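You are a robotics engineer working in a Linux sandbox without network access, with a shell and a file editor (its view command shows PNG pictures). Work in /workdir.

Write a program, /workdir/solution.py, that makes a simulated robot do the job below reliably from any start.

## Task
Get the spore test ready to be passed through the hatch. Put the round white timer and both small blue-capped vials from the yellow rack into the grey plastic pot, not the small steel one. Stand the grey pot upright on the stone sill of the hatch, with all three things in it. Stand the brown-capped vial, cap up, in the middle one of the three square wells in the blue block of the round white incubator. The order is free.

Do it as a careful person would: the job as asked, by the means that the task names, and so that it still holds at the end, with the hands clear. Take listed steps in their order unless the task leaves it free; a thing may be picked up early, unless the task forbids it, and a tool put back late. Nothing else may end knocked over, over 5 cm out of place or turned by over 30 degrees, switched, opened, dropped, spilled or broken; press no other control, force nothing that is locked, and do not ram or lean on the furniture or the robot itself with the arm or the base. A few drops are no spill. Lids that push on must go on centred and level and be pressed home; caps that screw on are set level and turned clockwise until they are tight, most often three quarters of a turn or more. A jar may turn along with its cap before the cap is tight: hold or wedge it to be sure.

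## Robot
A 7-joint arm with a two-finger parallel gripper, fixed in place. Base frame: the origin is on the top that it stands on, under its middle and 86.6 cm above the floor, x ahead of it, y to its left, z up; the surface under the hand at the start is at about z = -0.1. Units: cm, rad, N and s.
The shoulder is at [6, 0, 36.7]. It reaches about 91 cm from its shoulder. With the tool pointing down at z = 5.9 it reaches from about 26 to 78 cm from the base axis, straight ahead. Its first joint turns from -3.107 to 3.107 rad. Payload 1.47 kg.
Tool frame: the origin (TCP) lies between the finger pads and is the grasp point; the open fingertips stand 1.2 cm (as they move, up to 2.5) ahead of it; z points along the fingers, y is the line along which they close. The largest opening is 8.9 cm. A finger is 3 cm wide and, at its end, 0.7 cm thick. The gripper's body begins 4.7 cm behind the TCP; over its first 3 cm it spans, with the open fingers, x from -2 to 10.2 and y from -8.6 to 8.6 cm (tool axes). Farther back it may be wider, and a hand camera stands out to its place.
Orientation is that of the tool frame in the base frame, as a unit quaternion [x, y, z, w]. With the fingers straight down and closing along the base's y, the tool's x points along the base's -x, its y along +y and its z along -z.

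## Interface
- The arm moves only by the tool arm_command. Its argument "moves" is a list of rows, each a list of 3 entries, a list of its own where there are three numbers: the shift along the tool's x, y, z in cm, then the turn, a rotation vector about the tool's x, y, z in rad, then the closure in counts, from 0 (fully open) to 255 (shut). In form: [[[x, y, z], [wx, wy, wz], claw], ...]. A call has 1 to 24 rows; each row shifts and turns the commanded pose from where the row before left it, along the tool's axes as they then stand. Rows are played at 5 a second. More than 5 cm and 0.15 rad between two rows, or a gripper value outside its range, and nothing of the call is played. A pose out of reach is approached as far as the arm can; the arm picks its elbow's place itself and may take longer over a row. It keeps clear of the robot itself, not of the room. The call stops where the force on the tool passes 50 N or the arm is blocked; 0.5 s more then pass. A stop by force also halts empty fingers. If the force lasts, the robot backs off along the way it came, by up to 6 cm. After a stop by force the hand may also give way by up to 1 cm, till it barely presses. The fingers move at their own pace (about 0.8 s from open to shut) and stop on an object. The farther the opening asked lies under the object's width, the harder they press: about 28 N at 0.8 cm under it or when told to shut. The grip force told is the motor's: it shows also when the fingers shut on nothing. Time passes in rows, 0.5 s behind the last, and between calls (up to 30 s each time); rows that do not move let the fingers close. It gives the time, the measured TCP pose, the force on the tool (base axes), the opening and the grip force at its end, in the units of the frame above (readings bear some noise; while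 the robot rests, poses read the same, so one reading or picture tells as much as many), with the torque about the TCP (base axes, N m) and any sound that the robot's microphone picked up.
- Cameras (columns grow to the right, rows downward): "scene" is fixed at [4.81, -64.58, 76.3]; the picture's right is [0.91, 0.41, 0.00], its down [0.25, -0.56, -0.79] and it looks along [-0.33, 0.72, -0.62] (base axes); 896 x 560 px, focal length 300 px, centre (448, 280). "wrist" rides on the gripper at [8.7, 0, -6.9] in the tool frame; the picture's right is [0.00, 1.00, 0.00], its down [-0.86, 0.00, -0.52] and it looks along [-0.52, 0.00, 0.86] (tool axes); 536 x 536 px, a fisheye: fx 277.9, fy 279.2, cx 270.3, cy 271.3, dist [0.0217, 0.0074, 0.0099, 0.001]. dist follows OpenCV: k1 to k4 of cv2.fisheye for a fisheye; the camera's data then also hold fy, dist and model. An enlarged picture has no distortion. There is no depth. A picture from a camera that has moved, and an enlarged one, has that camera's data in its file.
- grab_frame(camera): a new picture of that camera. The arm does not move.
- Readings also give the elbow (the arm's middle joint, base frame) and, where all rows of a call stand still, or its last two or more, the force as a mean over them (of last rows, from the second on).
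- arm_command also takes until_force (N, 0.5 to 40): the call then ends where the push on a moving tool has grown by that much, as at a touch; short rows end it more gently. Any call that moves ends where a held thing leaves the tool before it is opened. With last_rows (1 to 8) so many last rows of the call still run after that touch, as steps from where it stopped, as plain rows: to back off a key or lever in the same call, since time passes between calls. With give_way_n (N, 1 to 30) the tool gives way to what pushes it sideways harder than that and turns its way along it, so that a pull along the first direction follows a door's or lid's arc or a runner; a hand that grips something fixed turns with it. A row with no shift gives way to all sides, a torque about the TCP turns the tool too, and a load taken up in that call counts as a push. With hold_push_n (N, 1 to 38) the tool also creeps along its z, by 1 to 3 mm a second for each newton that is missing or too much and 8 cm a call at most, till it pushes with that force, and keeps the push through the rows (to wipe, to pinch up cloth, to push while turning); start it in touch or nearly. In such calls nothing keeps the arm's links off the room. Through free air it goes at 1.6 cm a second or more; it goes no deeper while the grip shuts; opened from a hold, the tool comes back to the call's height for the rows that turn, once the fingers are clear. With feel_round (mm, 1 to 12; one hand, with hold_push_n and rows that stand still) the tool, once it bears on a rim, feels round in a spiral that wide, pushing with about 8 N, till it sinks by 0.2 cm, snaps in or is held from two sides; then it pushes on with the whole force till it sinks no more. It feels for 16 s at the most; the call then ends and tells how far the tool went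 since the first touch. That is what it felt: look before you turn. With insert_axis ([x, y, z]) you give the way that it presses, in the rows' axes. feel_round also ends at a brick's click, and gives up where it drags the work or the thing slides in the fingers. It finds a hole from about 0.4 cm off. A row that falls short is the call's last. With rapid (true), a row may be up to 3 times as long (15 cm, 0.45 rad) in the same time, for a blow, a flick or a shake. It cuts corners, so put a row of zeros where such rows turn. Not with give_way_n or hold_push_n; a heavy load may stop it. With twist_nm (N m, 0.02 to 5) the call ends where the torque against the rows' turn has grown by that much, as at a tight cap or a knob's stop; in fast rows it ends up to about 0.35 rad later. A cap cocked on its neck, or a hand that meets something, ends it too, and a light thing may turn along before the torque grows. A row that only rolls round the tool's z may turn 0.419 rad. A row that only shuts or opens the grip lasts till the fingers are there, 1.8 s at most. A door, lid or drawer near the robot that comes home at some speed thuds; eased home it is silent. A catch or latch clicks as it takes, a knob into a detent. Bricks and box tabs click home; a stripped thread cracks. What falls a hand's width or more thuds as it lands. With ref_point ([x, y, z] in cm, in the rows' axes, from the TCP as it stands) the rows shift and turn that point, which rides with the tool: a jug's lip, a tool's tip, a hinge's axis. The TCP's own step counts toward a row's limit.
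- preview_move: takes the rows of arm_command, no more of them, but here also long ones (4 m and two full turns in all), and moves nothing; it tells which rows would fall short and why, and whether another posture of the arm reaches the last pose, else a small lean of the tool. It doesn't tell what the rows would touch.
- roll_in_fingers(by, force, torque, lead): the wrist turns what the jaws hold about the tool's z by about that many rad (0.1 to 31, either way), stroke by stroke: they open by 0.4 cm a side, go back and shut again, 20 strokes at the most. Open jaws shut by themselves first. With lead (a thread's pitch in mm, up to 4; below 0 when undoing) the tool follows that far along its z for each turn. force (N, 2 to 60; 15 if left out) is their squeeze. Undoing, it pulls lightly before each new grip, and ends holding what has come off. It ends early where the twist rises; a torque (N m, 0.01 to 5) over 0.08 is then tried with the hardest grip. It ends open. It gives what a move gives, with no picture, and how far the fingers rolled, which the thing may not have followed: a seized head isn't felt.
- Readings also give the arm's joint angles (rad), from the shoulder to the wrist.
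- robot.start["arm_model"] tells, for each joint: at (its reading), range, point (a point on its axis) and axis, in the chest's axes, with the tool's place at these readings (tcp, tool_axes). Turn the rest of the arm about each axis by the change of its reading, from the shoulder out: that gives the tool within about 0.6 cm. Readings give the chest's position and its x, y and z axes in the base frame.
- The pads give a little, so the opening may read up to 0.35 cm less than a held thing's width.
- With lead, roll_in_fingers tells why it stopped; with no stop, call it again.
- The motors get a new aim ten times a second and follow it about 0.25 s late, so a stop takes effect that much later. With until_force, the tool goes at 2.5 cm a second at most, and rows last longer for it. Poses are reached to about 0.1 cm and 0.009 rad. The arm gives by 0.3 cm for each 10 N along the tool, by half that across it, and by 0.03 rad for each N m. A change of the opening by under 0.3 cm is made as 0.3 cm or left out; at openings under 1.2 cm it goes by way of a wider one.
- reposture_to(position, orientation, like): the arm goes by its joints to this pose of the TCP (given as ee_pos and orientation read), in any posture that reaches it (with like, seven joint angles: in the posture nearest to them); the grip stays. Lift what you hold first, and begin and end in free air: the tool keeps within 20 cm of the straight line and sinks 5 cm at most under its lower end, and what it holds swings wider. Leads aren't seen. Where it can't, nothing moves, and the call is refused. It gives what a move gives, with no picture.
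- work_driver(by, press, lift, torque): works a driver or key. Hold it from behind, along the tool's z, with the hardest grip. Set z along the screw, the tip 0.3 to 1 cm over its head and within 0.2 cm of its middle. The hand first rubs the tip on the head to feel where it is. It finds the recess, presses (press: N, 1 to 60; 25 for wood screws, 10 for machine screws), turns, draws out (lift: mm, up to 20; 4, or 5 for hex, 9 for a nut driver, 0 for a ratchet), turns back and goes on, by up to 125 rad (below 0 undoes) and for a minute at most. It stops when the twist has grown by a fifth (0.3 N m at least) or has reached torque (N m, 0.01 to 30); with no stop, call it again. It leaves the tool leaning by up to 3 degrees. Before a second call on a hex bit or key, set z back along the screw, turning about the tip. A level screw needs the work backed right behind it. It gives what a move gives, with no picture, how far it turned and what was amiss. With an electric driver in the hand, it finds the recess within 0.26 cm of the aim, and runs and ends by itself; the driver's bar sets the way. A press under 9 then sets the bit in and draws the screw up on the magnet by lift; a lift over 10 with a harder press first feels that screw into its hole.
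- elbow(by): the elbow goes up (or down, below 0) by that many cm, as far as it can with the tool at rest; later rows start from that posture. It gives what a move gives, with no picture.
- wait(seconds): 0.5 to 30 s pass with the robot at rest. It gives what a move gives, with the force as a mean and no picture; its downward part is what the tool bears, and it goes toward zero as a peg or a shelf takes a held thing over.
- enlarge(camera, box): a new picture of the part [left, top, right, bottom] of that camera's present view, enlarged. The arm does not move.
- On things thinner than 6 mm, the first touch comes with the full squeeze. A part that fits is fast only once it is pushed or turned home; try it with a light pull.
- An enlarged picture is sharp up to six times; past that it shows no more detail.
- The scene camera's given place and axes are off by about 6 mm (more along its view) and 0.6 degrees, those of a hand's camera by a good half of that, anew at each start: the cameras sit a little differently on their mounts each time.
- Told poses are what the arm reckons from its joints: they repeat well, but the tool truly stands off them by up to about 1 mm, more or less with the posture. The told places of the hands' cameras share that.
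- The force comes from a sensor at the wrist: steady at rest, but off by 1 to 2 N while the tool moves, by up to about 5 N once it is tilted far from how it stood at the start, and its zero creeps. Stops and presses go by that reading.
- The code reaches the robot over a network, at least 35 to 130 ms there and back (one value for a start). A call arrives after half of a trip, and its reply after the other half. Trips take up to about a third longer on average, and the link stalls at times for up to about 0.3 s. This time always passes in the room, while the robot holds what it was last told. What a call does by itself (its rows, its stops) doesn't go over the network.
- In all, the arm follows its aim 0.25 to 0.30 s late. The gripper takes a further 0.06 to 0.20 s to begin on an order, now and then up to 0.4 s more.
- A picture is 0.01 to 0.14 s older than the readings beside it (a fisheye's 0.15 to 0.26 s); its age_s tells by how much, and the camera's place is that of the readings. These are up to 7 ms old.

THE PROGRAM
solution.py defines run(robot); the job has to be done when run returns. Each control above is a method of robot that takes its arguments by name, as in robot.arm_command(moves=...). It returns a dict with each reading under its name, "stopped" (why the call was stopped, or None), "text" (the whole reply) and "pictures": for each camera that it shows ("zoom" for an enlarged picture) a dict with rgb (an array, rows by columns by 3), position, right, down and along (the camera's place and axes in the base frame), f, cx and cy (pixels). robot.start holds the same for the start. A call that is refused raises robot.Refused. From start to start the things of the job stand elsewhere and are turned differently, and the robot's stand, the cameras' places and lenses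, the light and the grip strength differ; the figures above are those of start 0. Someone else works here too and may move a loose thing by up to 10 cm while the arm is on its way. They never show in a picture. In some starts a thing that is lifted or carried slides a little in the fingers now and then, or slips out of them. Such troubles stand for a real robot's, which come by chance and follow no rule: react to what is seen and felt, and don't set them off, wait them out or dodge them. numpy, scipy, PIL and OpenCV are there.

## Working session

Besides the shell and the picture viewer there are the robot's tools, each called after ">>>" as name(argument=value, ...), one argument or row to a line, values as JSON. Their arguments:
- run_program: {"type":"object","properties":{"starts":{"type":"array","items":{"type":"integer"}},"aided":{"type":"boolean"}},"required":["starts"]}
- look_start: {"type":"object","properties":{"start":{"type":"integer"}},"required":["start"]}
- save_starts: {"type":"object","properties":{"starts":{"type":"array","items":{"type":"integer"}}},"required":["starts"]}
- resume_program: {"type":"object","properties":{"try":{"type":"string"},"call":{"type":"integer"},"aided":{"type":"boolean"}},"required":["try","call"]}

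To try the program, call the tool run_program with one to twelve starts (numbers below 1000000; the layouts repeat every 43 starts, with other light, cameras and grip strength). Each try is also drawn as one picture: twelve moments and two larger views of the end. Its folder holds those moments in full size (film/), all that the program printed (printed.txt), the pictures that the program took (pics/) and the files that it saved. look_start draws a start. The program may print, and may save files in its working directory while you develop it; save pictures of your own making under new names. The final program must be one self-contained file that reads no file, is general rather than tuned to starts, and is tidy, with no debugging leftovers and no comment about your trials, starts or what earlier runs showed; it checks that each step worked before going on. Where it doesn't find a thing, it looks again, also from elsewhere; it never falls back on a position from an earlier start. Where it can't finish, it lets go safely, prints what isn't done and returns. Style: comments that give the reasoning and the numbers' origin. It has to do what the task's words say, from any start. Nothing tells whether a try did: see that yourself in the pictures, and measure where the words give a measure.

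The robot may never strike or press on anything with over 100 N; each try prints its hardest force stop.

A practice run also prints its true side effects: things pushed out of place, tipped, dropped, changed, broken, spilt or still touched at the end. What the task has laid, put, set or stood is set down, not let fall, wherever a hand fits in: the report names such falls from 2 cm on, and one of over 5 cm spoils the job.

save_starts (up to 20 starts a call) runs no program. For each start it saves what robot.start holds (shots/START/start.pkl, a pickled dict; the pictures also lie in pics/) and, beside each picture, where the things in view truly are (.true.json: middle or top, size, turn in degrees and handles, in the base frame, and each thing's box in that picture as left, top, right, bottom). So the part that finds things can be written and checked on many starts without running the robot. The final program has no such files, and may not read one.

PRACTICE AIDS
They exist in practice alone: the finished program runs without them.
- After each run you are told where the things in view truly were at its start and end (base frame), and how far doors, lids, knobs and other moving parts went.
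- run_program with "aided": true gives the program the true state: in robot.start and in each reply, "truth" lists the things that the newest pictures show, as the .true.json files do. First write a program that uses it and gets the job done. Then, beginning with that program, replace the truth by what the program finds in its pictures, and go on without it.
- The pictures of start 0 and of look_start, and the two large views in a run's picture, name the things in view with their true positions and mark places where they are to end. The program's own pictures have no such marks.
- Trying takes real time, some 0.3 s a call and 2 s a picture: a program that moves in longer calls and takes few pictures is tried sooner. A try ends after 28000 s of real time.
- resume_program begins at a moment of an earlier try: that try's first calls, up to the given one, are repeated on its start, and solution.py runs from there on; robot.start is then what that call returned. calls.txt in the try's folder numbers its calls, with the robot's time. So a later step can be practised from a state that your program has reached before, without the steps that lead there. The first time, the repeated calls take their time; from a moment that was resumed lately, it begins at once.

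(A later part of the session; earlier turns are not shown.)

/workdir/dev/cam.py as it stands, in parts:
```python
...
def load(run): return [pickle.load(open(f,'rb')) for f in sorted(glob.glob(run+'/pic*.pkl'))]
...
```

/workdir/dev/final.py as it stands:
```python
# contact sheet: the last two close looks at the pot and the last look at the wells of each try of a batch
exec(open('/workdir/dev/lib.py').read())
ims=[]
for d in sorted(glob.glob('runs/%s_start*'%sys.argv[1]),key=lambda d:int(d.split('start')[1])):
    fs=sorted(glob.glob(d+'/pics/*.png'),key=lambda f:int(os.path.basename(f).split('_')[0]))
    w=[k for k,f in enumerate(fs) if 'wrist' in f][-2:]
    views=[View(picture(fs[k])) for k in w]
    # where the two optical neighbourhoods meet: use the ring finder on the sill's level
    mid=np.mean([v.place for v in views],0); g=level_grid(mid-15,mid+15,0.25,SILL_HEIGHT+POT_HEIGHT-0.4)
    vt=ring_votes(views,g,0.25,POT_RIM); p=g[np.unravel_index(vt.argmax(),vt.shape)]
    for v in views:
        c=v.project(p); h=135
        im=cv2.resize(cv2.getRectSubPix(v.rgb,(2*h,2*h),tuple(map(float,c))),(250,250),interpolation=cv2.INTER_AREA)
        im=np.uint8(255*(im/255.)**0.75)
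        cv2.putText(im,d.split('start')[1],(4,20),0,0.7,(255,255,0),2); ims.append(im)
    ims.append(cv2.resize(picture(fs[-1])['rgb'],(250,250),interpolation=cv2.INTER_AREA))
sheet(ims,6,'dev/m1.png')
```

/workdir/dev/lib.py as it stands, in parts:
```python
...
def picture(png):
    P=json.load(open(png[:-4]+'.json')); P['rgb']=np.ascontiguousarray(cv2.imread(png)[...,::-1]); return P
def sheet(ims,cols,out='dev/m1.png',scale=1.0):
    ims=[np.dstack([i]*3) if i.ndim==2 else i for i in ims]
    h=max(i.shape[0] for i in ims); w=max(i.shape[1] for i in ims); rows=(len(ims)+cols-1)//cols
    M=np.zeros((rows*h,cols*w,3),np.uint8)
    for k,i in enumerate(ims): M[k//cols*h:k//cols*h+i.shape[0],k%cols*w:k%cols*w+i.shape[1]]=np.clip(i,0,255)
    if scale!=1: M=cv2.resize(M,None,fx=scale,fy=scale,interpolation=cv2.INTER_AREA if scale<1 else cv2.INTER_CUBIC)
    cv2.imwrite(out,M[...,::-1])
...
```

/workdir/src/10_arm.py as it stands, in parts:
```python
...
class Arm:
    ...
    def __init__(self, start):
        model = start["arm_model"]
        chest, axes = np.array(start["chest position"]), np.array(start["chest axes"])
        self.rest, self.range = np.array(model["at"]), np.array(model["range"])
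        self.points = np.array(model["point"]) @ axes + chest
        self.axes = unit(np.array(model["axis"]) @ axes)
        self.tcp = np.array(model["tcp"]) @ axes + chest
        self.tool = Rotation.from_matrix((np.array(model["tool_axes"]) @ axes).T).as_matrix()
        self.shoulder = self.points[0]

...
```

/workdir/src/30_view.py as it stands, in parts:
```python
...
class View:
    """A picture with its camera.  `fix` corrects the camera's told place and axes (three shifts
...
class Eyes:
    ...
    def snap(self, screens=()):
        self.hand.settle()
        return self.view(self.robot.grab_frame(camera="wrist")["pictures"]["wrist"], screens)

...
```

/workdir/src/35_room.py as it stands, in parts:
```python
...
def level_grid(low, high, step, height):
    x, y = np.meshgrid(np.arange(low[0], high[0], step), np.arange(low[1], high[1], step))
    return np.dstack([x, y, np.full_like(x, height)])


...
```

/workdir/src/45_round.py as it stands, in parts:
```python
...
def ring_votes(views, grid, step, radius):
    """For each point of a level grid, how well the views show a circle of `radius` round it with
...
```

>>> run_program(
  starts=[120,121,122,123,124,125,126,127,128,129,130,131],
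)

```text
start 120: the program ran to its end; ended at 810 s after 472 calls; force stops 0; side effects: none; picture: runs/038_start120/film.png
truly, at the start (base frame, cm): kitchen timer middle [46.1, -19.3, 1.5], turned 151.0 degrees; drip pot middle [39.5, 15.5, 2.8], turned -9.0 degrees; blue-capped control spore vial middle [55.2, -7.8, 3.2], turned -3.0 degrees; blue-capped processed spore vial middle [59.4, -8.0, 3.2], turned -3.0 degrees; hatch sill top [14.8, 44.2, 7.6], turned -3.0 degrees; brown-capped processed spore vial middle [51.0, -7.6, 3.2], turned -3.0 degrees; incubator middle well top [88.0, 6.7, 3.8], turned -3.0 degrees; dial middle [46.1, -19.3, 4.6], turned to 0.0 degrees (shut 0.0, open 355.0); vial rack middle [57.3, -7.9, 1.3], turned -3.0 degrees
truly, at the end (base frame, cm): drip pot middle [37.1, 42.8, 10.6], turned 97.0 degrees; hatch sill top [14.8, 44.2, 7.6], turned -3.0 degrees; brown-capped processed spore vial middle [88.0, 6.7, 6.6], turned 159.0 degrees; incubator middle well top [88.0, 6.7, 3.8], turned -3.0 degrees; vial rack middle [57.3, -7.9, 1.3], turned -3.0 degrees; gallipot middle [65.5, 15.8, 2.0], turned -3.0 degrees
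truly, parts that move: dial turns from 0 (shut) to 355 (open) degrees: 0 at the start, 0 to 0 on the way, 0 at the end; sealer jaw turns from 0 (shut) to 36 (open) degrees: 36 at the start, 36 to 36 on the way, 36 at the end
Looking again: the timer isn't where it was.
Looking again: a move didn't get there (the held thing left the tool; the commanded pose is now the measured one).

start 121: the program ran to its end; ended at 398 s after 238 calls; force stops 0; side effects: none; picture: runs/038_start121/film.png
truly, at the start (base frame, cm): kitchen timer middle [18.8, -18.8, 1.4], turned 83.0 degrees; drip pot middle [32.4, 14.1, 2.7], turned -5.0 degrees; blue-capped control spore vial middle [56.5, -12.7, 3.0], turned -4.0 degrees; blue-capped processed spore vial middle [60.7, -13.0, 3.0], turned -4.0 degrees; hatch sill top [17.2, 40.2, 7.4], turned -4.0 degrees; brown-capped processed spore vial middle [52.3, -12.4, 3.0], turned -4.0 degrees; incubator middle well top [89.6, 1.0, 3.6], turned -4.0 degrees; gallipot middle [67.3, 10.6, 1.9], turned -4.0 degrees; vial rack middle [58.6, -12.9, 1.1], turned -4.0 degrees
truly, at the end (base frame, cm): kitchen timer middle [40.4, 37.3, 9.6], turned -81.0 degrees; drip pot middle [39.3, 38.2, 10.5], turned 101.0 degrees; blue-capped control spore vial middle [37.7, 41.3, 10.6], turned 139.0 degrees; blue-capped processed spore vial middle [36.0, 39.6, 10.6], turned 162.0 degrees; hatch sill top [17.2, 40.2, 7.4], turned -4.0 degrees; brown-capped processed spore vial middle [89.6, 1.0, 6.4], turned 12.0 degrees; incubator middle well top [89.6, 1.0, 3.6], turned -4.0 degrees; vial rack middle [58.6, -12.9, 1.1], turned -4.0 degrees; gallipot middle [67.3, 10.6, 1.9], turned -4.0 degrees
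truly, parts that move: dial turns from 0 (shut) to 355 (open) degrees: 0 at the start, 0 to 0.1 on the way, 0.1 at the end; sealer jaw turns from 0 (shut) to 36 (open) degrees: 36 at the start, 36 to 36 on the way, 36 at the end

start 122: the program ran to its end; ended at 396 s after 244 calls; force stops 0; side effects: none; picture: runs/038_start122/film.png
truly, at the start (base frame, cm): kitchen timer middle [27.1, 2.2, 1.2], turned -17.0 degrees; drip pot middle [50.2, -8.7, 2.5], turned -146.0 degrees; blue-capped control spore vial middle [41.9, -38.7, 2.9], turned -43.0 degrees; blue-capped processed spore vial middle [45.0, -41.5, 2.9], turned -43.0 degrees; hatch sill top [44.4, 27.1, 7.3], turned -43.0 degrees; brown-capped processed spore vial middle [38.8, -35.8, 2.9], turned -43.0 degrees; incubator middle well top [76.4, -48.8, 3.5], turned -43.0 degrees; hatch right bolt middle [65.6, -7.7, 56.8], slid to 0.0 (shut 0.0, open 4.0); dial middle [27.1, 2.2, 4.3], turned to 0.0 degrees (shut 0.0, open 355.0); gallipot middle [64.9, -27.3, 1.7], turned -43.0 degrees; vial rack middle [43.5, -40.1, 1.0], turned -43.0 degrees
truly, at the end (base frame, cm): drip pot middle [60.1, 11.4, 10.3], turned -128.0 degrees; hatch sill top [44.4, 27.1, 7.3], turned -43.0 degrees; brown-capped processed spore vial middle [76.3, -48.8, 6.3], turned -28.0 degrees; incubator middle well top [76.4, -48.8, 3.5], turned -43.0 degrees; vial rack middle [43.5, -40.1, 1.0], turned -43.0 degrees; gallipot middle [64.9, -27.3, 1.7], turned -43.0 degrees
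truly, parts that move: hatch right bolt slides from 0 (shut) to 40 (open) mm: 0 at the start, 0 to 0 on the way, 0 at the end; dial turns from 0 (shut) to 355 (open) degrees: 0 at the start, 0 to 0 on the way, 0 at the end

start 123: the program ran to its end; ended at 723 s after 433 calls; force stops 0; side effects: none; picture: runs/038_start123/film.png
truly, at the start (base frame, cm): kitchen timer middle [26.8, -5.1, 1.3], turned -60.0 degrees; drip pot middle [46.5, -7.7, 2.6], turned -92.0 degrees; blue-capped control spore vial middle [34.8, -38.0, 3.0], turned -45.0 degrees; blue-capped processed spore vial middle [37.8, -40.9, 3.0], turned -45.0 degrees; hatch sill top [39.5, 27.8, 7.4], turned -45.0 degrees; brown-capped processed spore vial middle [31.8, -35.0, 3.0], turned -45.0 degrees; incubator middle well top [68.9, -49.2, 3.6], turned -45.0 degrees; vial rack middle [36.3, -39.4, 1.1], turned -45.0 degrees
truly, at the end (base frame, cm): kitchen timer middle [56.3, 11.4, 9.5], turned -112.0 degrees; drip pot middle [55.0, 11.7, 10.4], turned -107.0 degrees; blue-capped control spore vial middle [53.0, 13.3, 8.9], turned -60.0 degrees; hatch sill top [39.5, 27.8, 7.4], turned -45.0 degrees; brown-capped processed spore vial middle [68.8, -49.2, 6.4], turned -28.0 degrees; incubator middle well top [68.9, -49.2, 3.6], turned -45.0 degrees; vial rack middle [36.3, -39.4, 1.1], turned -45.0 degrees; gallipot middle [58.2, -27.3, 1.8], turned -45.0 degrees
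truly, parts that move: dial turns from 0 (shut) to 355 (open) degrees: 0 at the start, 0 to 0.5 on the way, 0.4 at the end
Looking again: a move didn't get there (the held thing left the tool; the commanded pose is now the measured one).
Looking again: a move didn't get there (the held thing left the tool; the commanded pose is now the measured one).

start 124: the program ran to its end; ended at 587 s after 357 calls; force stops 0; side effects: none; picture: runs/038_start124/film.png
truly, at the start (base frame, cm): kitchen timer middle [21.5, -5.2, 0.8], turned -134.0 degrees; drip pot middle [37.5, 1.8, 2.1], turned 148.0 degrees; blue-capped control spore vial middle [36.6, -32.2, 2.5], turned -44.0 degrees; blue-capped processed spore vial middle [39.6, -35.1, 2.5], turned -44.0 degrees; hatch sill top [40.4, 33.6, 6.9], turned -44.0 degrees; brown-capped processed spore vial middle [33.6, -29.3, 2.5], turned -44.0 degrees; incubator middle well top [70.8, -43.0, 3.1], turned -44.0 degrees; vial rack middle [38.1, -33.7, 0.6], turned -44.0 degrees; gallipot middle [59.8, -21.2, 1.3], turned -44.0 degrees; dial middle [21.5, -5.2, 3.9], turned to 0.0 degrees (shut 0.0, open 355.0)
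truly, at the end (base frame, cm): drip pot middle [56.0, 17.7, 9.9], turned 163.0 degrees; hatch sill top [40.4, 33.6, 6.9], turned -44.0 degrees; brown-capped processed spore vial middle [70.7, -42.9, 5.9], turned -29.0 degrees; incubator middle well top [70.8, -43.0, 3.1], turned -44.0 degrees; vial rack middle [38.1, -33.7, 0.6], turned -44.0 degrees; gallipot middle [59.8, -21.2, 1.3], turned -44.0 degrees
truly, parts that move: dial turns from 0 (shut) to 355 (open) degrees: 0 at the start, 0 to 0 on the way, 0 at the end
Looking again: a move didn't get there (the held thing left the tool; the commanded pose is now the measured one).

start 125: the program ran to its end; ended at 390 s after 241 calls; force stops 0; side effects: none; picture: runs/038_start125/film.png
truly, at the start (base frame, cm): kitchen timer middle [15.8, -22.3, 1.1], turned -47.0 degrees; drip pot middle [34.2, -1.5, 2.4], turned 15.0 degrees; blue-capped control spore vial middle [42.5, -30.4, 2.7], turned -38.0 degrees; blue-capped processed spore vial middle [45.8, -33.0, 2.7], turned -38.0 degrees; hatch sill top [39.7, 35.4, 7.1], turned -38.0 degrees; brown-capped processed spore vial middle [39.2, -27.8, 2.7], turned -38.0 degrees; incubator middle well top [77.6, -37.6, 3.3], turned -38.0 degrees; hatch right bolt middle [63.6, 2.4, 56.6], slid to 0.0 (shut 0.0, open 4.0)
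truly, at the end (base frame, cm): kitchen timer middle [55.6, 20.9, 9.3], turned 22.0 degrees; drip pot middle [57.0, 20.9, 10.2], turned 22.0 degrees; hatch sill top [39.7, 35.4, 7.1], turned -38.0 degrees; brown-capped processed spore vial middle [77.6, -37.7, 6.1], turned -23.0 degrees; incubator middle well top [77.6, -37.6, 3.3], turned -38.0 degrees; vial rack middle [44.2, -31.7, 0.8], turned -38.0 degrees; gallipot middle [64.5, -17.1, 1.6], turned -38.0 degrees
truly, parts that move: hatch right bolt slides from 0 (shut) to 40 (open) mm: 0 at the start, 0 to 0 on the way, 0 at the end; dial turns from 0 (shut) to 355 (open) degrees: 0 at the start, 0 to 1.1 on the way, 0.8 at the end

start 126: the program ran to its end; ended at 568 s after 338 calls; force stops 0; side effects: none; picture: runs/038_start126/film.png
truly, at the start (base frame, cm): kitchen timer middle [9.3, -20.5, 0.9], turned -126.0 degrees; drip pot middle [26.0, -4.3, 2.2], turned 88.0 degrees; blue-capped control spore vial middle [35.3, -37.9, 2.6], turned -42.0 degrees; blue-capped processed spore vial middle [38.4, -40.7, 2.6], turned -42.0 degrees; hatch sill top [36.7, 28.0, 7.0], turned -42.0 degrees; brown-capped processed spore vial middle [32.2, -35.1, 2.6], turned -42.0 degrees; incubator middle well top [69.9, -47.4, 3.2], turned -42.0 degrees; vial rack middle [36.9, -39.3, 0.7], turned -42.0 degrees; dial middle [9.3, -20.5, 4.0], turned to 0.0 degrees (shut 0.0, open 355.0)
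truly, at the end (base frame, cm): kitchen timer middle [52.7, 14.2, 9.1], turned -111.0 degrees; drip pot middle [53.1, 12.8, 10.0], turned 12.0 degrees; brown-capped processed spore vial middle [69.8, -47.4, 6.0], turned -178.0 degrees; incubator middle well top [69.9, -47.4, 3.2], turned -42.0 degrees; vial rack middle [36.9, -39.3, 0.7], turned -42.0 degrees; gallipot middle [58.1, -26.1, 1.4], turned -42.0 degrees
truly, parts that move: dial turns from 0 (shut) to 355 (open) degrees: 0 at the start, 0 to 0 on the way, 0 at the end; sealer jaw turns from 0 (shut) to 36 (open) degrees: 36 at the start, 36 to 36 on the way, 36 at the end
Looking again: a move didn't get there (the held thing left the tool; the commanded pose is now the measured one).

start 127: the program ran to its end; ended at 559 s after 341 calls; force stops 0; side effects: none; picture: runs/038_start127/film.png
truly, at the start (base frame, cm): kitchen timer middle [37.2, -23.7, 1.3], turned 71.0 degrees; drip pot middle [42.7, -6.2, 2.6], turned 82.0 degrees; blue-capped control spore vial middle [38.8, -36.9, 3.0], turned -41.0 degrees; blue-capped processed spore vial middle [42.0, -39.6, 3.0], turned -41.0 degrees; hatch sill top [38.7, 29.0, 7.4], turned -41.0 degrees; brown-capped processed spore vial middle [35.6, -34.2, 3.0], turned -41.0 degrees; incubator middle well top [73.6, -45.6, 3.6], turned -41.0 degrees; dial middle [37.2, -23.7, 4.4], turned to 0.0 degrees (shut 0.0, open 355.0); vial rack middle [40.4, -38.3, 1.1], turned -41.0 degrees; gallipot middle [61.3, -24.6, 1.8], turned -41.0 degrees
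truly, at the end (base frame, cm): kitchen timer middle [54.3, 14.6, 9.5], turned 111.0 degrees; drip pot middle [55.6, 13.9, 10.4], turned 64.0 degrees; blue-capped control spore vial middle [58.4, 14.4, 8.4], turned 20.0 degrees; hatch sill top [38.7, 29.0, 7.4], turned -41.0 degrees; brown-capped processed spore vial middle [73.5, -45.6, 6.4], turned -25.0 degrees; incubator middle well top [73.6, -45.6, 3.6], turned -41.0 degrees; vial rack middle [40.4, -38.3, 1.1], turned -41.0 degrees; gallipot middle [61.3, -24.6, 1.8], turned -41.0 degrees
truly, parts that move: dial turns from 0 (shut) to 355 (open) degrees: 0 at the start, 0 to 1 on the way, 0.9 at the end; sealer jaw turns from 0 (shut) to 36 (open) degrees: 36 at the start, 36 to 36 on the way, 36 at the end
Looking again: a move didn't get there (the held thing left the tool; the commanded pose is now the measured one).

start 128: the program ran to its end; ended at 406 s after 239 calls; force stops 0; side effects: none; picture: runs/038_start128/film.png
truly, at the start (base frame, cm): kitchen timer middle [6.7, -19.3, 1.0], turned -75.0 degrees; drip pot middle [30.8, -33.3, 2.4], turned 147.0 degrees; blue-capped control spore vial middle [27.1, -49.2, 2.7], turned -51.0 degrees; blue-capped processed spore vial middle [29.7, -52.5, 2.7], turned -51.0 degrees; hatch sill top [38.8, 15.6, 7.1], turned -51.0 degrees; brown-capped processed spore vial middle [24.4, -46.0, 2.7], turned -51.0 degrees; incubator middle well top [59.7, -64.0, 3.3], turned -51.0 degrees; dial middle [6.7, -19.3, 4.1], turned to 0.0 degrees (shut 0.0, open 355.0); vial rack middle [28.4, -50.9, 0.8], turned -51.0 degrees
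truly, at the end (base frame, cm): drip pot middle [48.9, 2.6, 10.2], turned -66.0 degrees; hatch sill top [38.8, 15.6, 7.1], turned -51.0 degrees; brown-capped processed spore vial middle [59.6, -64.0, 6.1], turned -22.0 degrees; incubator middle well top [59.7, -64.0, 3.3], turned -51.0 degrees; vial rack middle [28.4, -50.9, 0.8], turned -51.0 degrees; gallipot middle [51.4, -41.2, 1.5], turned -51.0 degrees
truly, parts that move: dial turns from 0 (shut) to 355 (open) degrees: 0 at the start, 0 to 0.7 on the way, 0.7 at the end

start 129: the program ran to its end; ended at 375 s after 233 calls; force stops 0; side effects: none; picture: runs/038_start129/film.png
truly, at the start (base frame, cm): kitchen timer middle [41.3, -9.9, 1.6], turned -23.0 degrees; drip pot middle [41.4, 25.1, 2.9], turned -12.0 degrees; blue-capped control spore vial middle [51.2, 0.4, 3.3], turned 1.0 degrees; blue-capped processed spore vial middle [55.4, 0.5, 3.3], turned 1.0 degrees; hatch sill top [7.1, 49.3, 7.7], turned 1.0 degrees; brown-capped processed spore vial middle [47.0, 0.3, 3.3], turned 1.0 degrees; incubator middle well top [82.9, 17.2, 3.9], turned 1.0 degrees; dial middle [41.3, -9.9, 4.6], turned to 0.0 degrees (shut 0.0, open 355.0); vial rack middle [53.3, 0.4, 1.4], turned 1.0 degrees; gallipot middle [59.7, 24.6, 2.1], turned 1.0 degrees
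truly, at the end (base frame, cm): drip pot middle [29.9, 49.3, 10.7], turned -31.0 degrees; hatch sill top [7.1, 49.3, 7.7], turned 1.0 degrees; brown-capped processed spore vial middle [82.8, 17.1, 6.7], turned 16.0 degrees; incubator middle well top [82.9, 17.2, 3.9], turned 1.0 degrees; vial rack middle [53.3, 0.4, 1.4], turned 1.0 degrees; gallipot middle [59.7, 24.6, 2.1], turned 1.0 degrees
truly, parts that move: dial turns from 0 (shut) to 355 (open) degrees: 0 at the start, 0 to 0.4 on the way, 0.4 at the end; sealer jaw turns from 0 (shut) to 36 (open) degrees: 36 at the start, 36 to 36 on the way, 36 at the end

start 130: the program ran to its end; ended at 536 s after 326 calls; force stops 0; side effects: none; picture: runs/038_start130/film.png
truly, at the start (base frame, cm): kitchen timer middle [10.9, -41.4, 1.6], turned 53.0 degrees; drip pot middle [30.3, -5.6, 2.9], turned -143.0 degrees; blue-capped control spore vial middle [29.2, -39.6, 3.3], turned -46.0 degrees; blue-capped processed spore vial middle [32.1, -42.6, 3.3], turned -46.0 degrees; hatch sill top [35.7, 26.0, 7.7], turned -46.0 degrees; brown-capped processed spore vial middle [26.3, -36.5, 3.3], turned -46.0 degrees; incubator middle well top [62.9, -51.8, 3.9], turned -46.0 degrees; gallipot middle [52.8, -29.6, 2.1], turned -46.0 degrees; vial rack middle [30.6, -41.1, 1.4], turned -46.0 degrees
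truly, at the end (base frame, cm): drip pot middle [50.8, 9.0, 10.7], turned -67.0 degrees; brown-capped processed spore vial middle [62.8, -51.7, 6.7], turned -26.0 degrees; incubator middle well top [62.9, -51.8, 3.9], turned -46.0 degrees; vial rack middle [30.6, -41.1, 1.4], turned -46.0 degrees; gallipot middle [52.8, -29.6, 2.1], turned -46.0 degrees
truly, parts that move: dial turns from 0 (shut) to 355 (open) degrees: 0 at the start, 0 to 1 on the way, 0.1 at the end; sealer jaw turns from 0 (shut) to 36 (open) degrees: 36 at the start, 36 to 36 on the way, 36 at the end
Looking again: the fingers met something beside the timer.

start 131: the program ran to its end; ended at 410 s after 243 calls; force stops 0; side effects: none; picture: runs/038_start131/film.png
truly, at the start (base frame, cm): kitchen timer middle [22.6, -24.6, 0.8], turned -151.0 degrees; drip pot middle [21.4, 12.0, 2.2], turned -21.0 degrees; blue-capped control spore vial middle [50.7, -11.4, 2.5], turned -5.0 degrees; blue-capped processed spore vial middle [54.9, -11.8, 2.5], turned -5.0 degrees; hatch sill top [12.3, 42.1, 6.9], turned -5.0 degrees; brown-capped processed spore vial middle [46.6, -11.1, 2.5], turned -5.0 degrees; incubator middle well top [84.1, 1.7, 3.1], turned -5.0 degrees; gallipot middle [61.9, 11.7, 1.3], turned -5.0 degrees; vial rack middle [52.8, -11.6, 0.6], turned -5.0 degrees
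truly, at the end (base frame, cm): kitchen timer middle [36.3, 39.9, 9.0], turned 95.0 degrees; drip pot middle [35.0, 39.6, 10.0], turned 135.0 degrees; blue-capped control spore vial middle [32.6, 37.3, 8.4], turned -141.0 degrees; blue-capped processed spore vial middle [33.2, 38.1, 7.9], turned -140.0 degrees; hatch sill top [12.3, 42.1, 6.9], turned -5.0 degrees; brown-capped processed spore vial middle [84.0, 1.7, 5.9], turned 11.0 degrees; incubator middle well top [84.1, 1.7, 3.1], turned -5.0 degrees; vial rack middle [52.8, -11.6, 0.6], turned -5.0 degrees; gallipot middle [61.9, 11.7, 1.3], turned -5.0 degrees
truly, parts that move: dial turns from 0 (shut) to 355 (open) degrees: 0 at the start, 0 to 0 on the way, 0 at the end; sealer jaw turns from 0 (shut) to 36 (open) degrees: 36 at the start, 36 to 36 on the way, 36 at the end
```

```bash
cd /workdir && OMP_NUM_THREADS=1 python dev/final.py 038; cat > dev/events.py <<'E'
# the last picture before and the first after each interrupted round
exec(open('/workdir/dev/lib.py').read())
ims=[]
for d in sys.argv[1:]:
    d='runs/'+d; calls=[l.split() for l in open(d+'/calls.txt')]
    fs=sorted((f for f in glob.glob(d+'/pics/*.png') if '/000_' not in f),key=lambda f:int(os.path.basename(f).split('_')[0]))
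    ns=[int(c[0]) for c in calls if c[3] in ('grab_frame','enlarge')]; assert len(ns)==len(fs)
    pos=[np.array(json.load(open(f[:-4]+'.json'))['position']) for f in fs]
    ks=[k for k in range(1,len(fs)) if np.linalg.norm(pos[k]-pos[0])<0.7][:-1]
    for k in ks:
        print(d,[(c[0],c[1],c[3][:3]) for c in calls[ns[k-1]-1:ns[k]]][:6])
        for j in (k-1,k):
            im=cv2.resize(picture(fs[j])['rgb'],(300,300),interpolation=cv2.INTER_AREA); cv2.putText(im,d.split('start')[1]+(' before' if j<k else ' after'),(4,20),0,0.6,(255,255,0),2); ims.append(im)
        if 'wrist' in fs[k-1]:
            out=[]
            for sel in (fs[:6],[fs[k-1]],fs[k:k+6]):
                vs=[View(picture(f)) for f in sel]; g=level_grid(pos[k-1]-22,pos[k-1]+22,0.25,5.2); vt=ring_votes(vs,g,0.25,3.02); out.append(g[np.unravel_index(vt.argmax(),vt.shape)][:2])
            print('   timer in survey, last picture, next survey',*out)
sheet(ims,4,'dev/m2.png')
E
OMP_NUM_THREADS=1 python dev/events.py 038_start120 038_start123 038_start124 038_start126 038_start127 038_start130 034_start111 | sed "s/[',()]//g"
```

```text
runs/038_start120 [117 211.2 gra 118 213.7 rep 119 215.1 rep 120 216.1 arm 121 217.3 wai 122 217.4 gra]
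   timer in survey last picture next survey [ 46.12 -19.44] [ 51.62 -21.69] [ 51.12 -21.44]
runs/038_start120 [238 420.6 enl 239 422.6 arm 240 423.6 arm 241 426.0 arm 242 427.5 rep 243 429.6 arm]
runs/038_start123 [112 194.8 gra 113 196.7 arm 114 197.6 arm 115 199.4 arm 116 200.9 rep 117 203.6 arm]
   timer in survey last picture next survey [26.57 -5.02] [23.82 -4.52] [29.57 -2.77]
runs/038_start123 [208 358.0 gra 209 360.2 arm 210 361.2 arm 211 363.0 arm 212 365.1 rep 213 367.7 arm]
   timer in survey last picture next survey [26.69 -4.83] [31.94 -2.58] [38.19 -4.08]
runs/038_start124 [156 265.4 enl 157 267.4 arm 158 268.2 arm 159 270.1 arm 160 271.8 rep 161 274.2 arm]
runs/038_start126 [112 200.5 gra 113 202.6 arm 114 203.4 arm 115 205.2 arm 116 206.9 rep 117 209.5 arm]
   timer in survey last picture next survey [  9.49 -20.75] [  9.74 -19.75] [ 11.74 -20.25]
runs/038_start127 [117 206.9 gra 118 208.8 arm 119 209.6 arm 120 211.6 arm 121 213.2 rep 122 215.6 arm]
   timer in survey last picture next survey [ 37.1  -23.78] [ 37.6  -24.28] [ 41.1  -12.28]
runs/038_start130 [108 192.7 gra 109 194.6 arm 110 197.9 arm 111 200.5 arm 112 202.2 rep 113 203.4 arm]
   timer in survey last picture next survey [ 11.07 -41.83] [ 11.32 -41.58] [ 14.07 -47.08]
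runs/034_start111 [115 202.0 gra 116 203.1 arm 117 205.8 arm 118 208.4 arm 119 210.6 rep 120 212.4 arm]
   timer in survey last picture next survey [25.68 -5.22] [25.43 -5.22] [24.18 -0.22]
```

View /workdir/dev/m1.png

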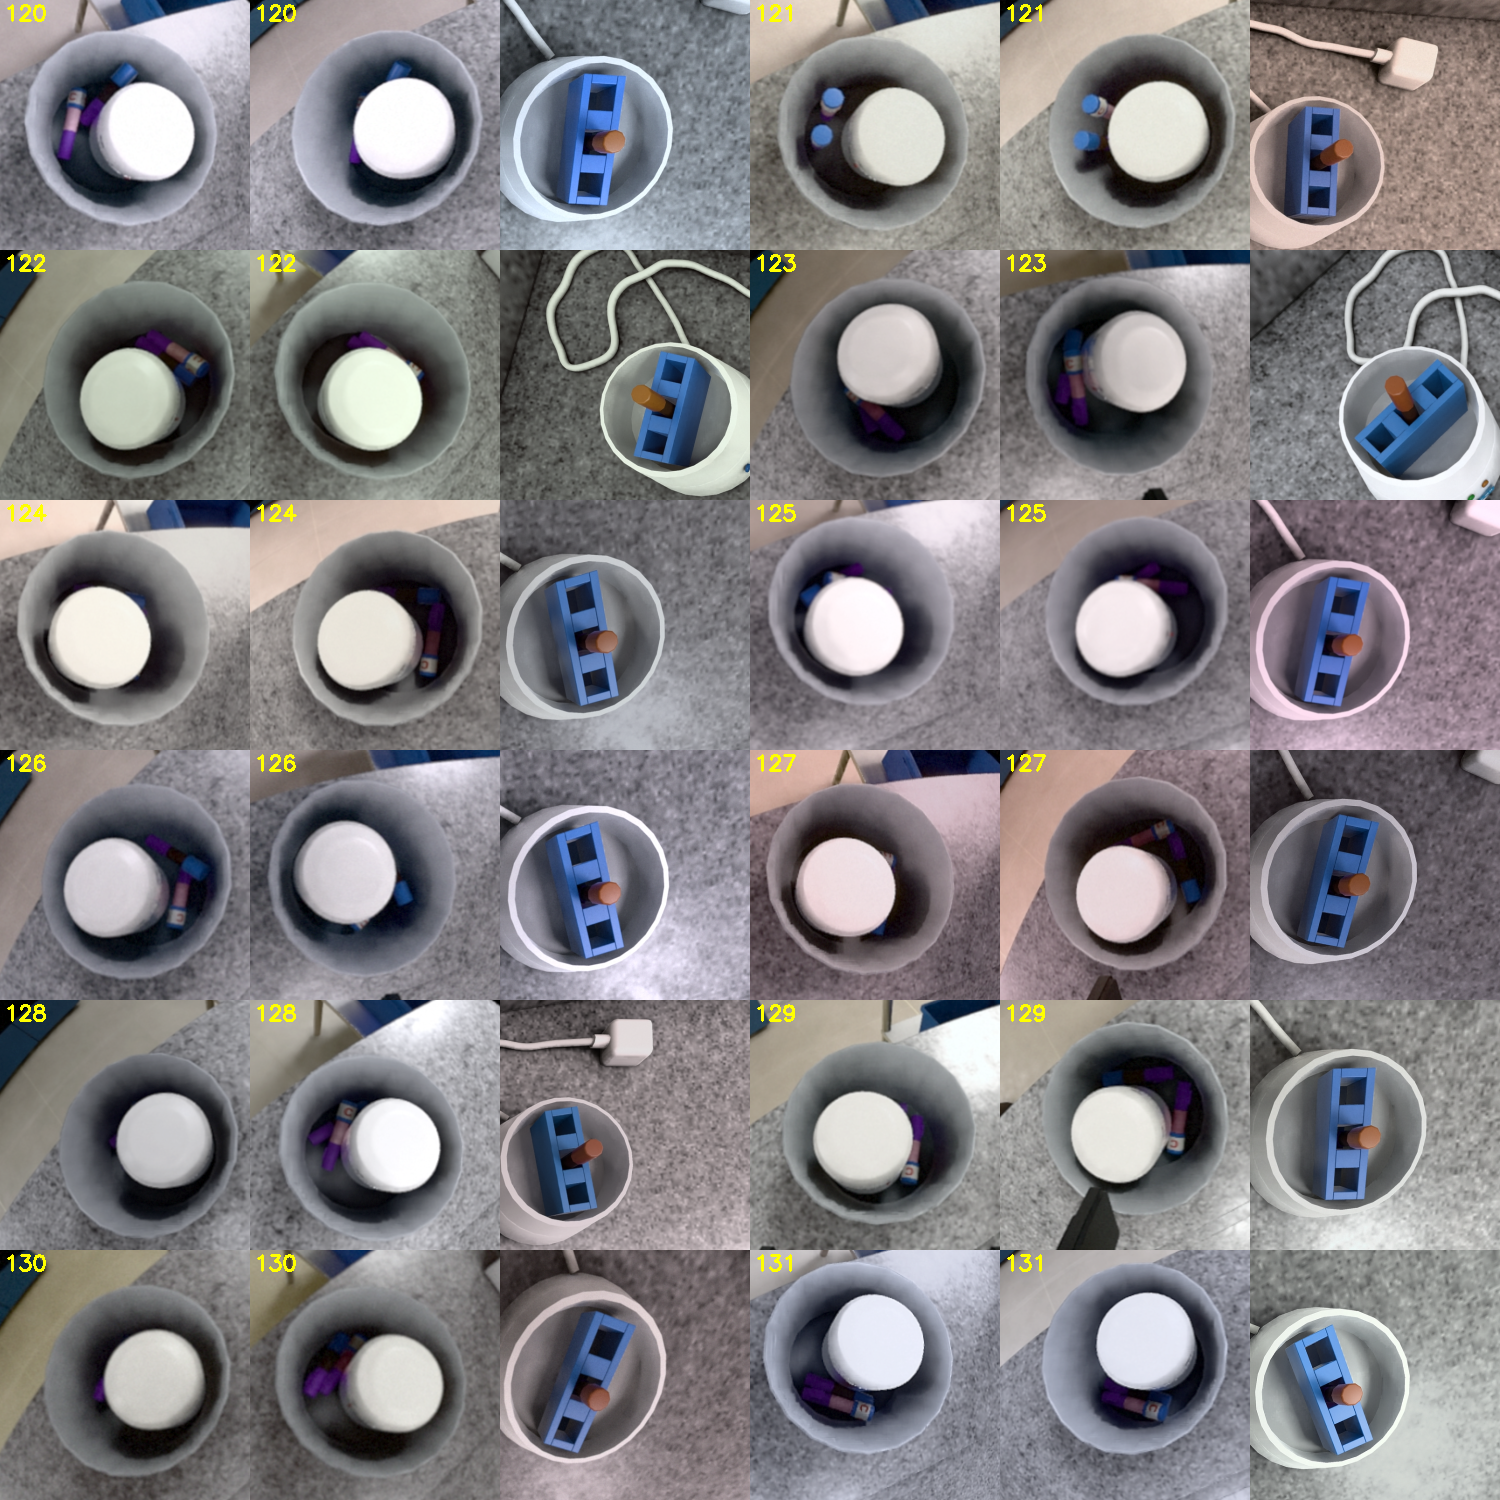

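View /workdir/dev/m2.png

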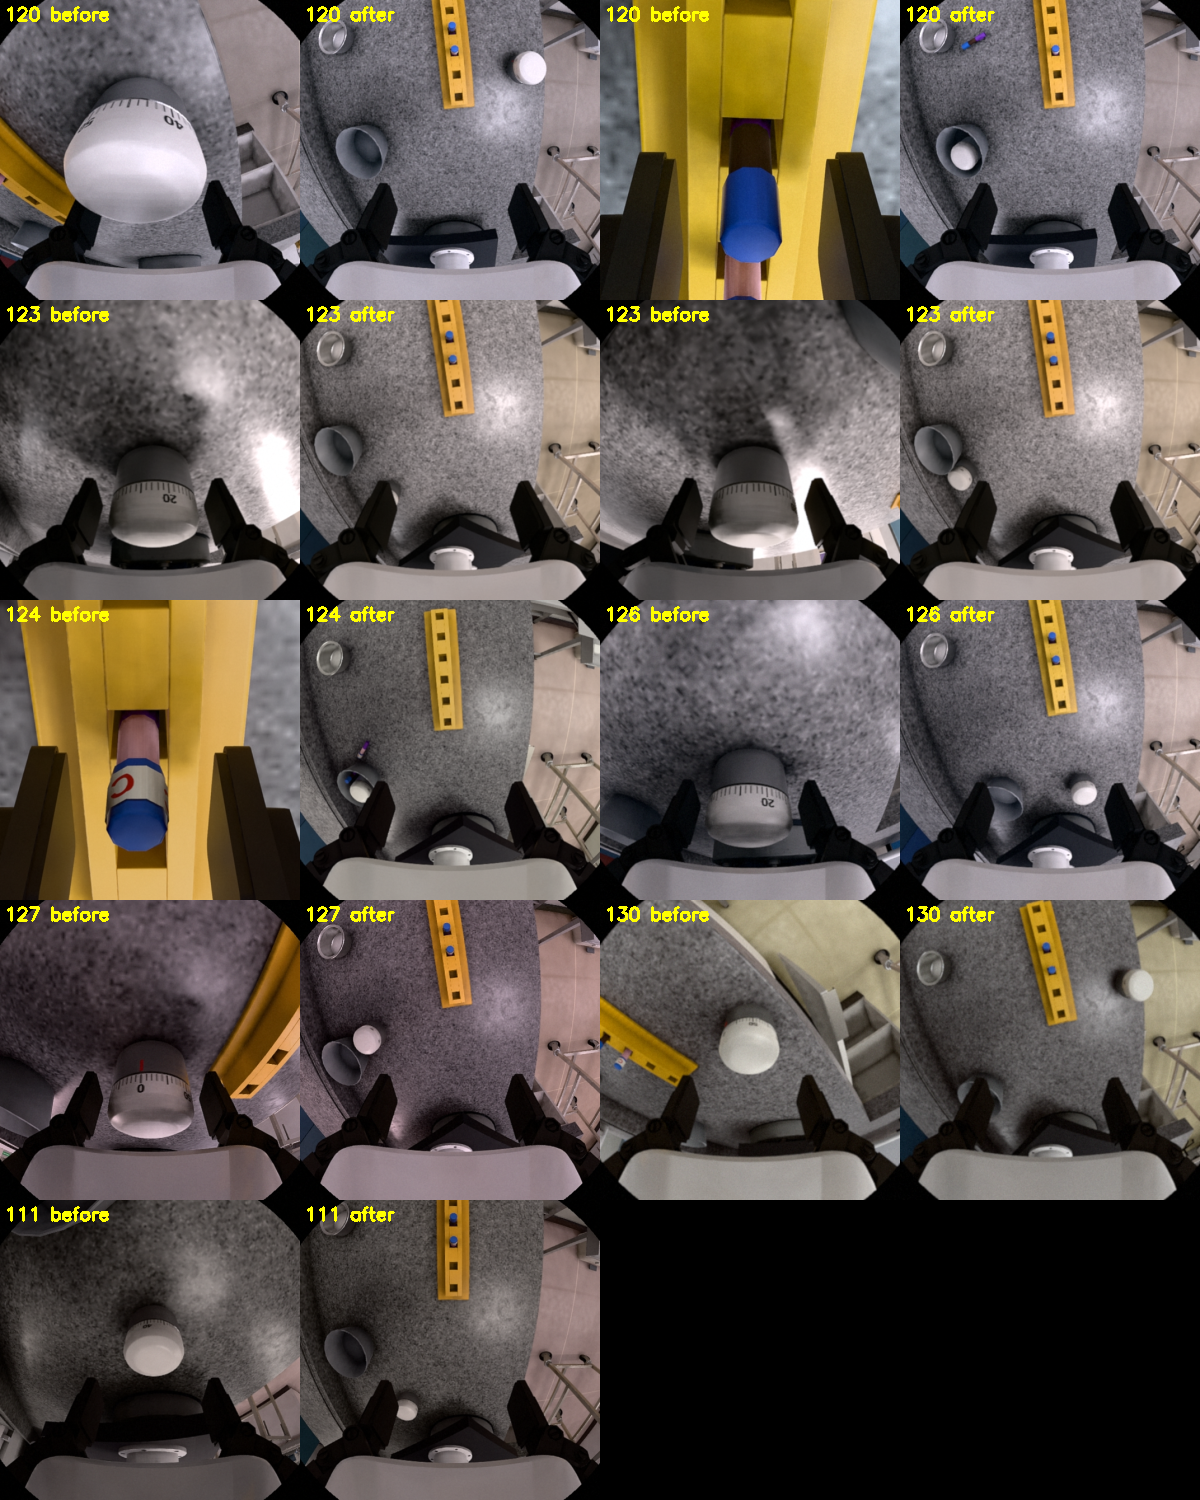

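```bash
cd /workdir && md5sum solution.py /tmp/final_v3.py && grep -n -E "^(import|from) " solution.py && ! grep -n -w -E "truth|pickle|open\(|DEBUG|INJECT" solution.py && echo clean; cat runs/038_start*/printed.txt | grep -c "Not done"
```

```text
3e46b92d7c95a17eed43439c6aa003b6  solution.py
3e46b92d7c95a17eed43439c6aa003b6  /tmp/final_v3.py
15:import contextlib
16:import itertools
17:from collections import Counter, namedtuple
19:import cv2
20:import numpy as np
21:from scipy.ndimage import gaussian_filter1d
22:from scipy.optimize import least_squares
23:from scipy.sparse.csgraph import dijkstra
24:from scipy.spatial.transform import Rotation
clean
0
```

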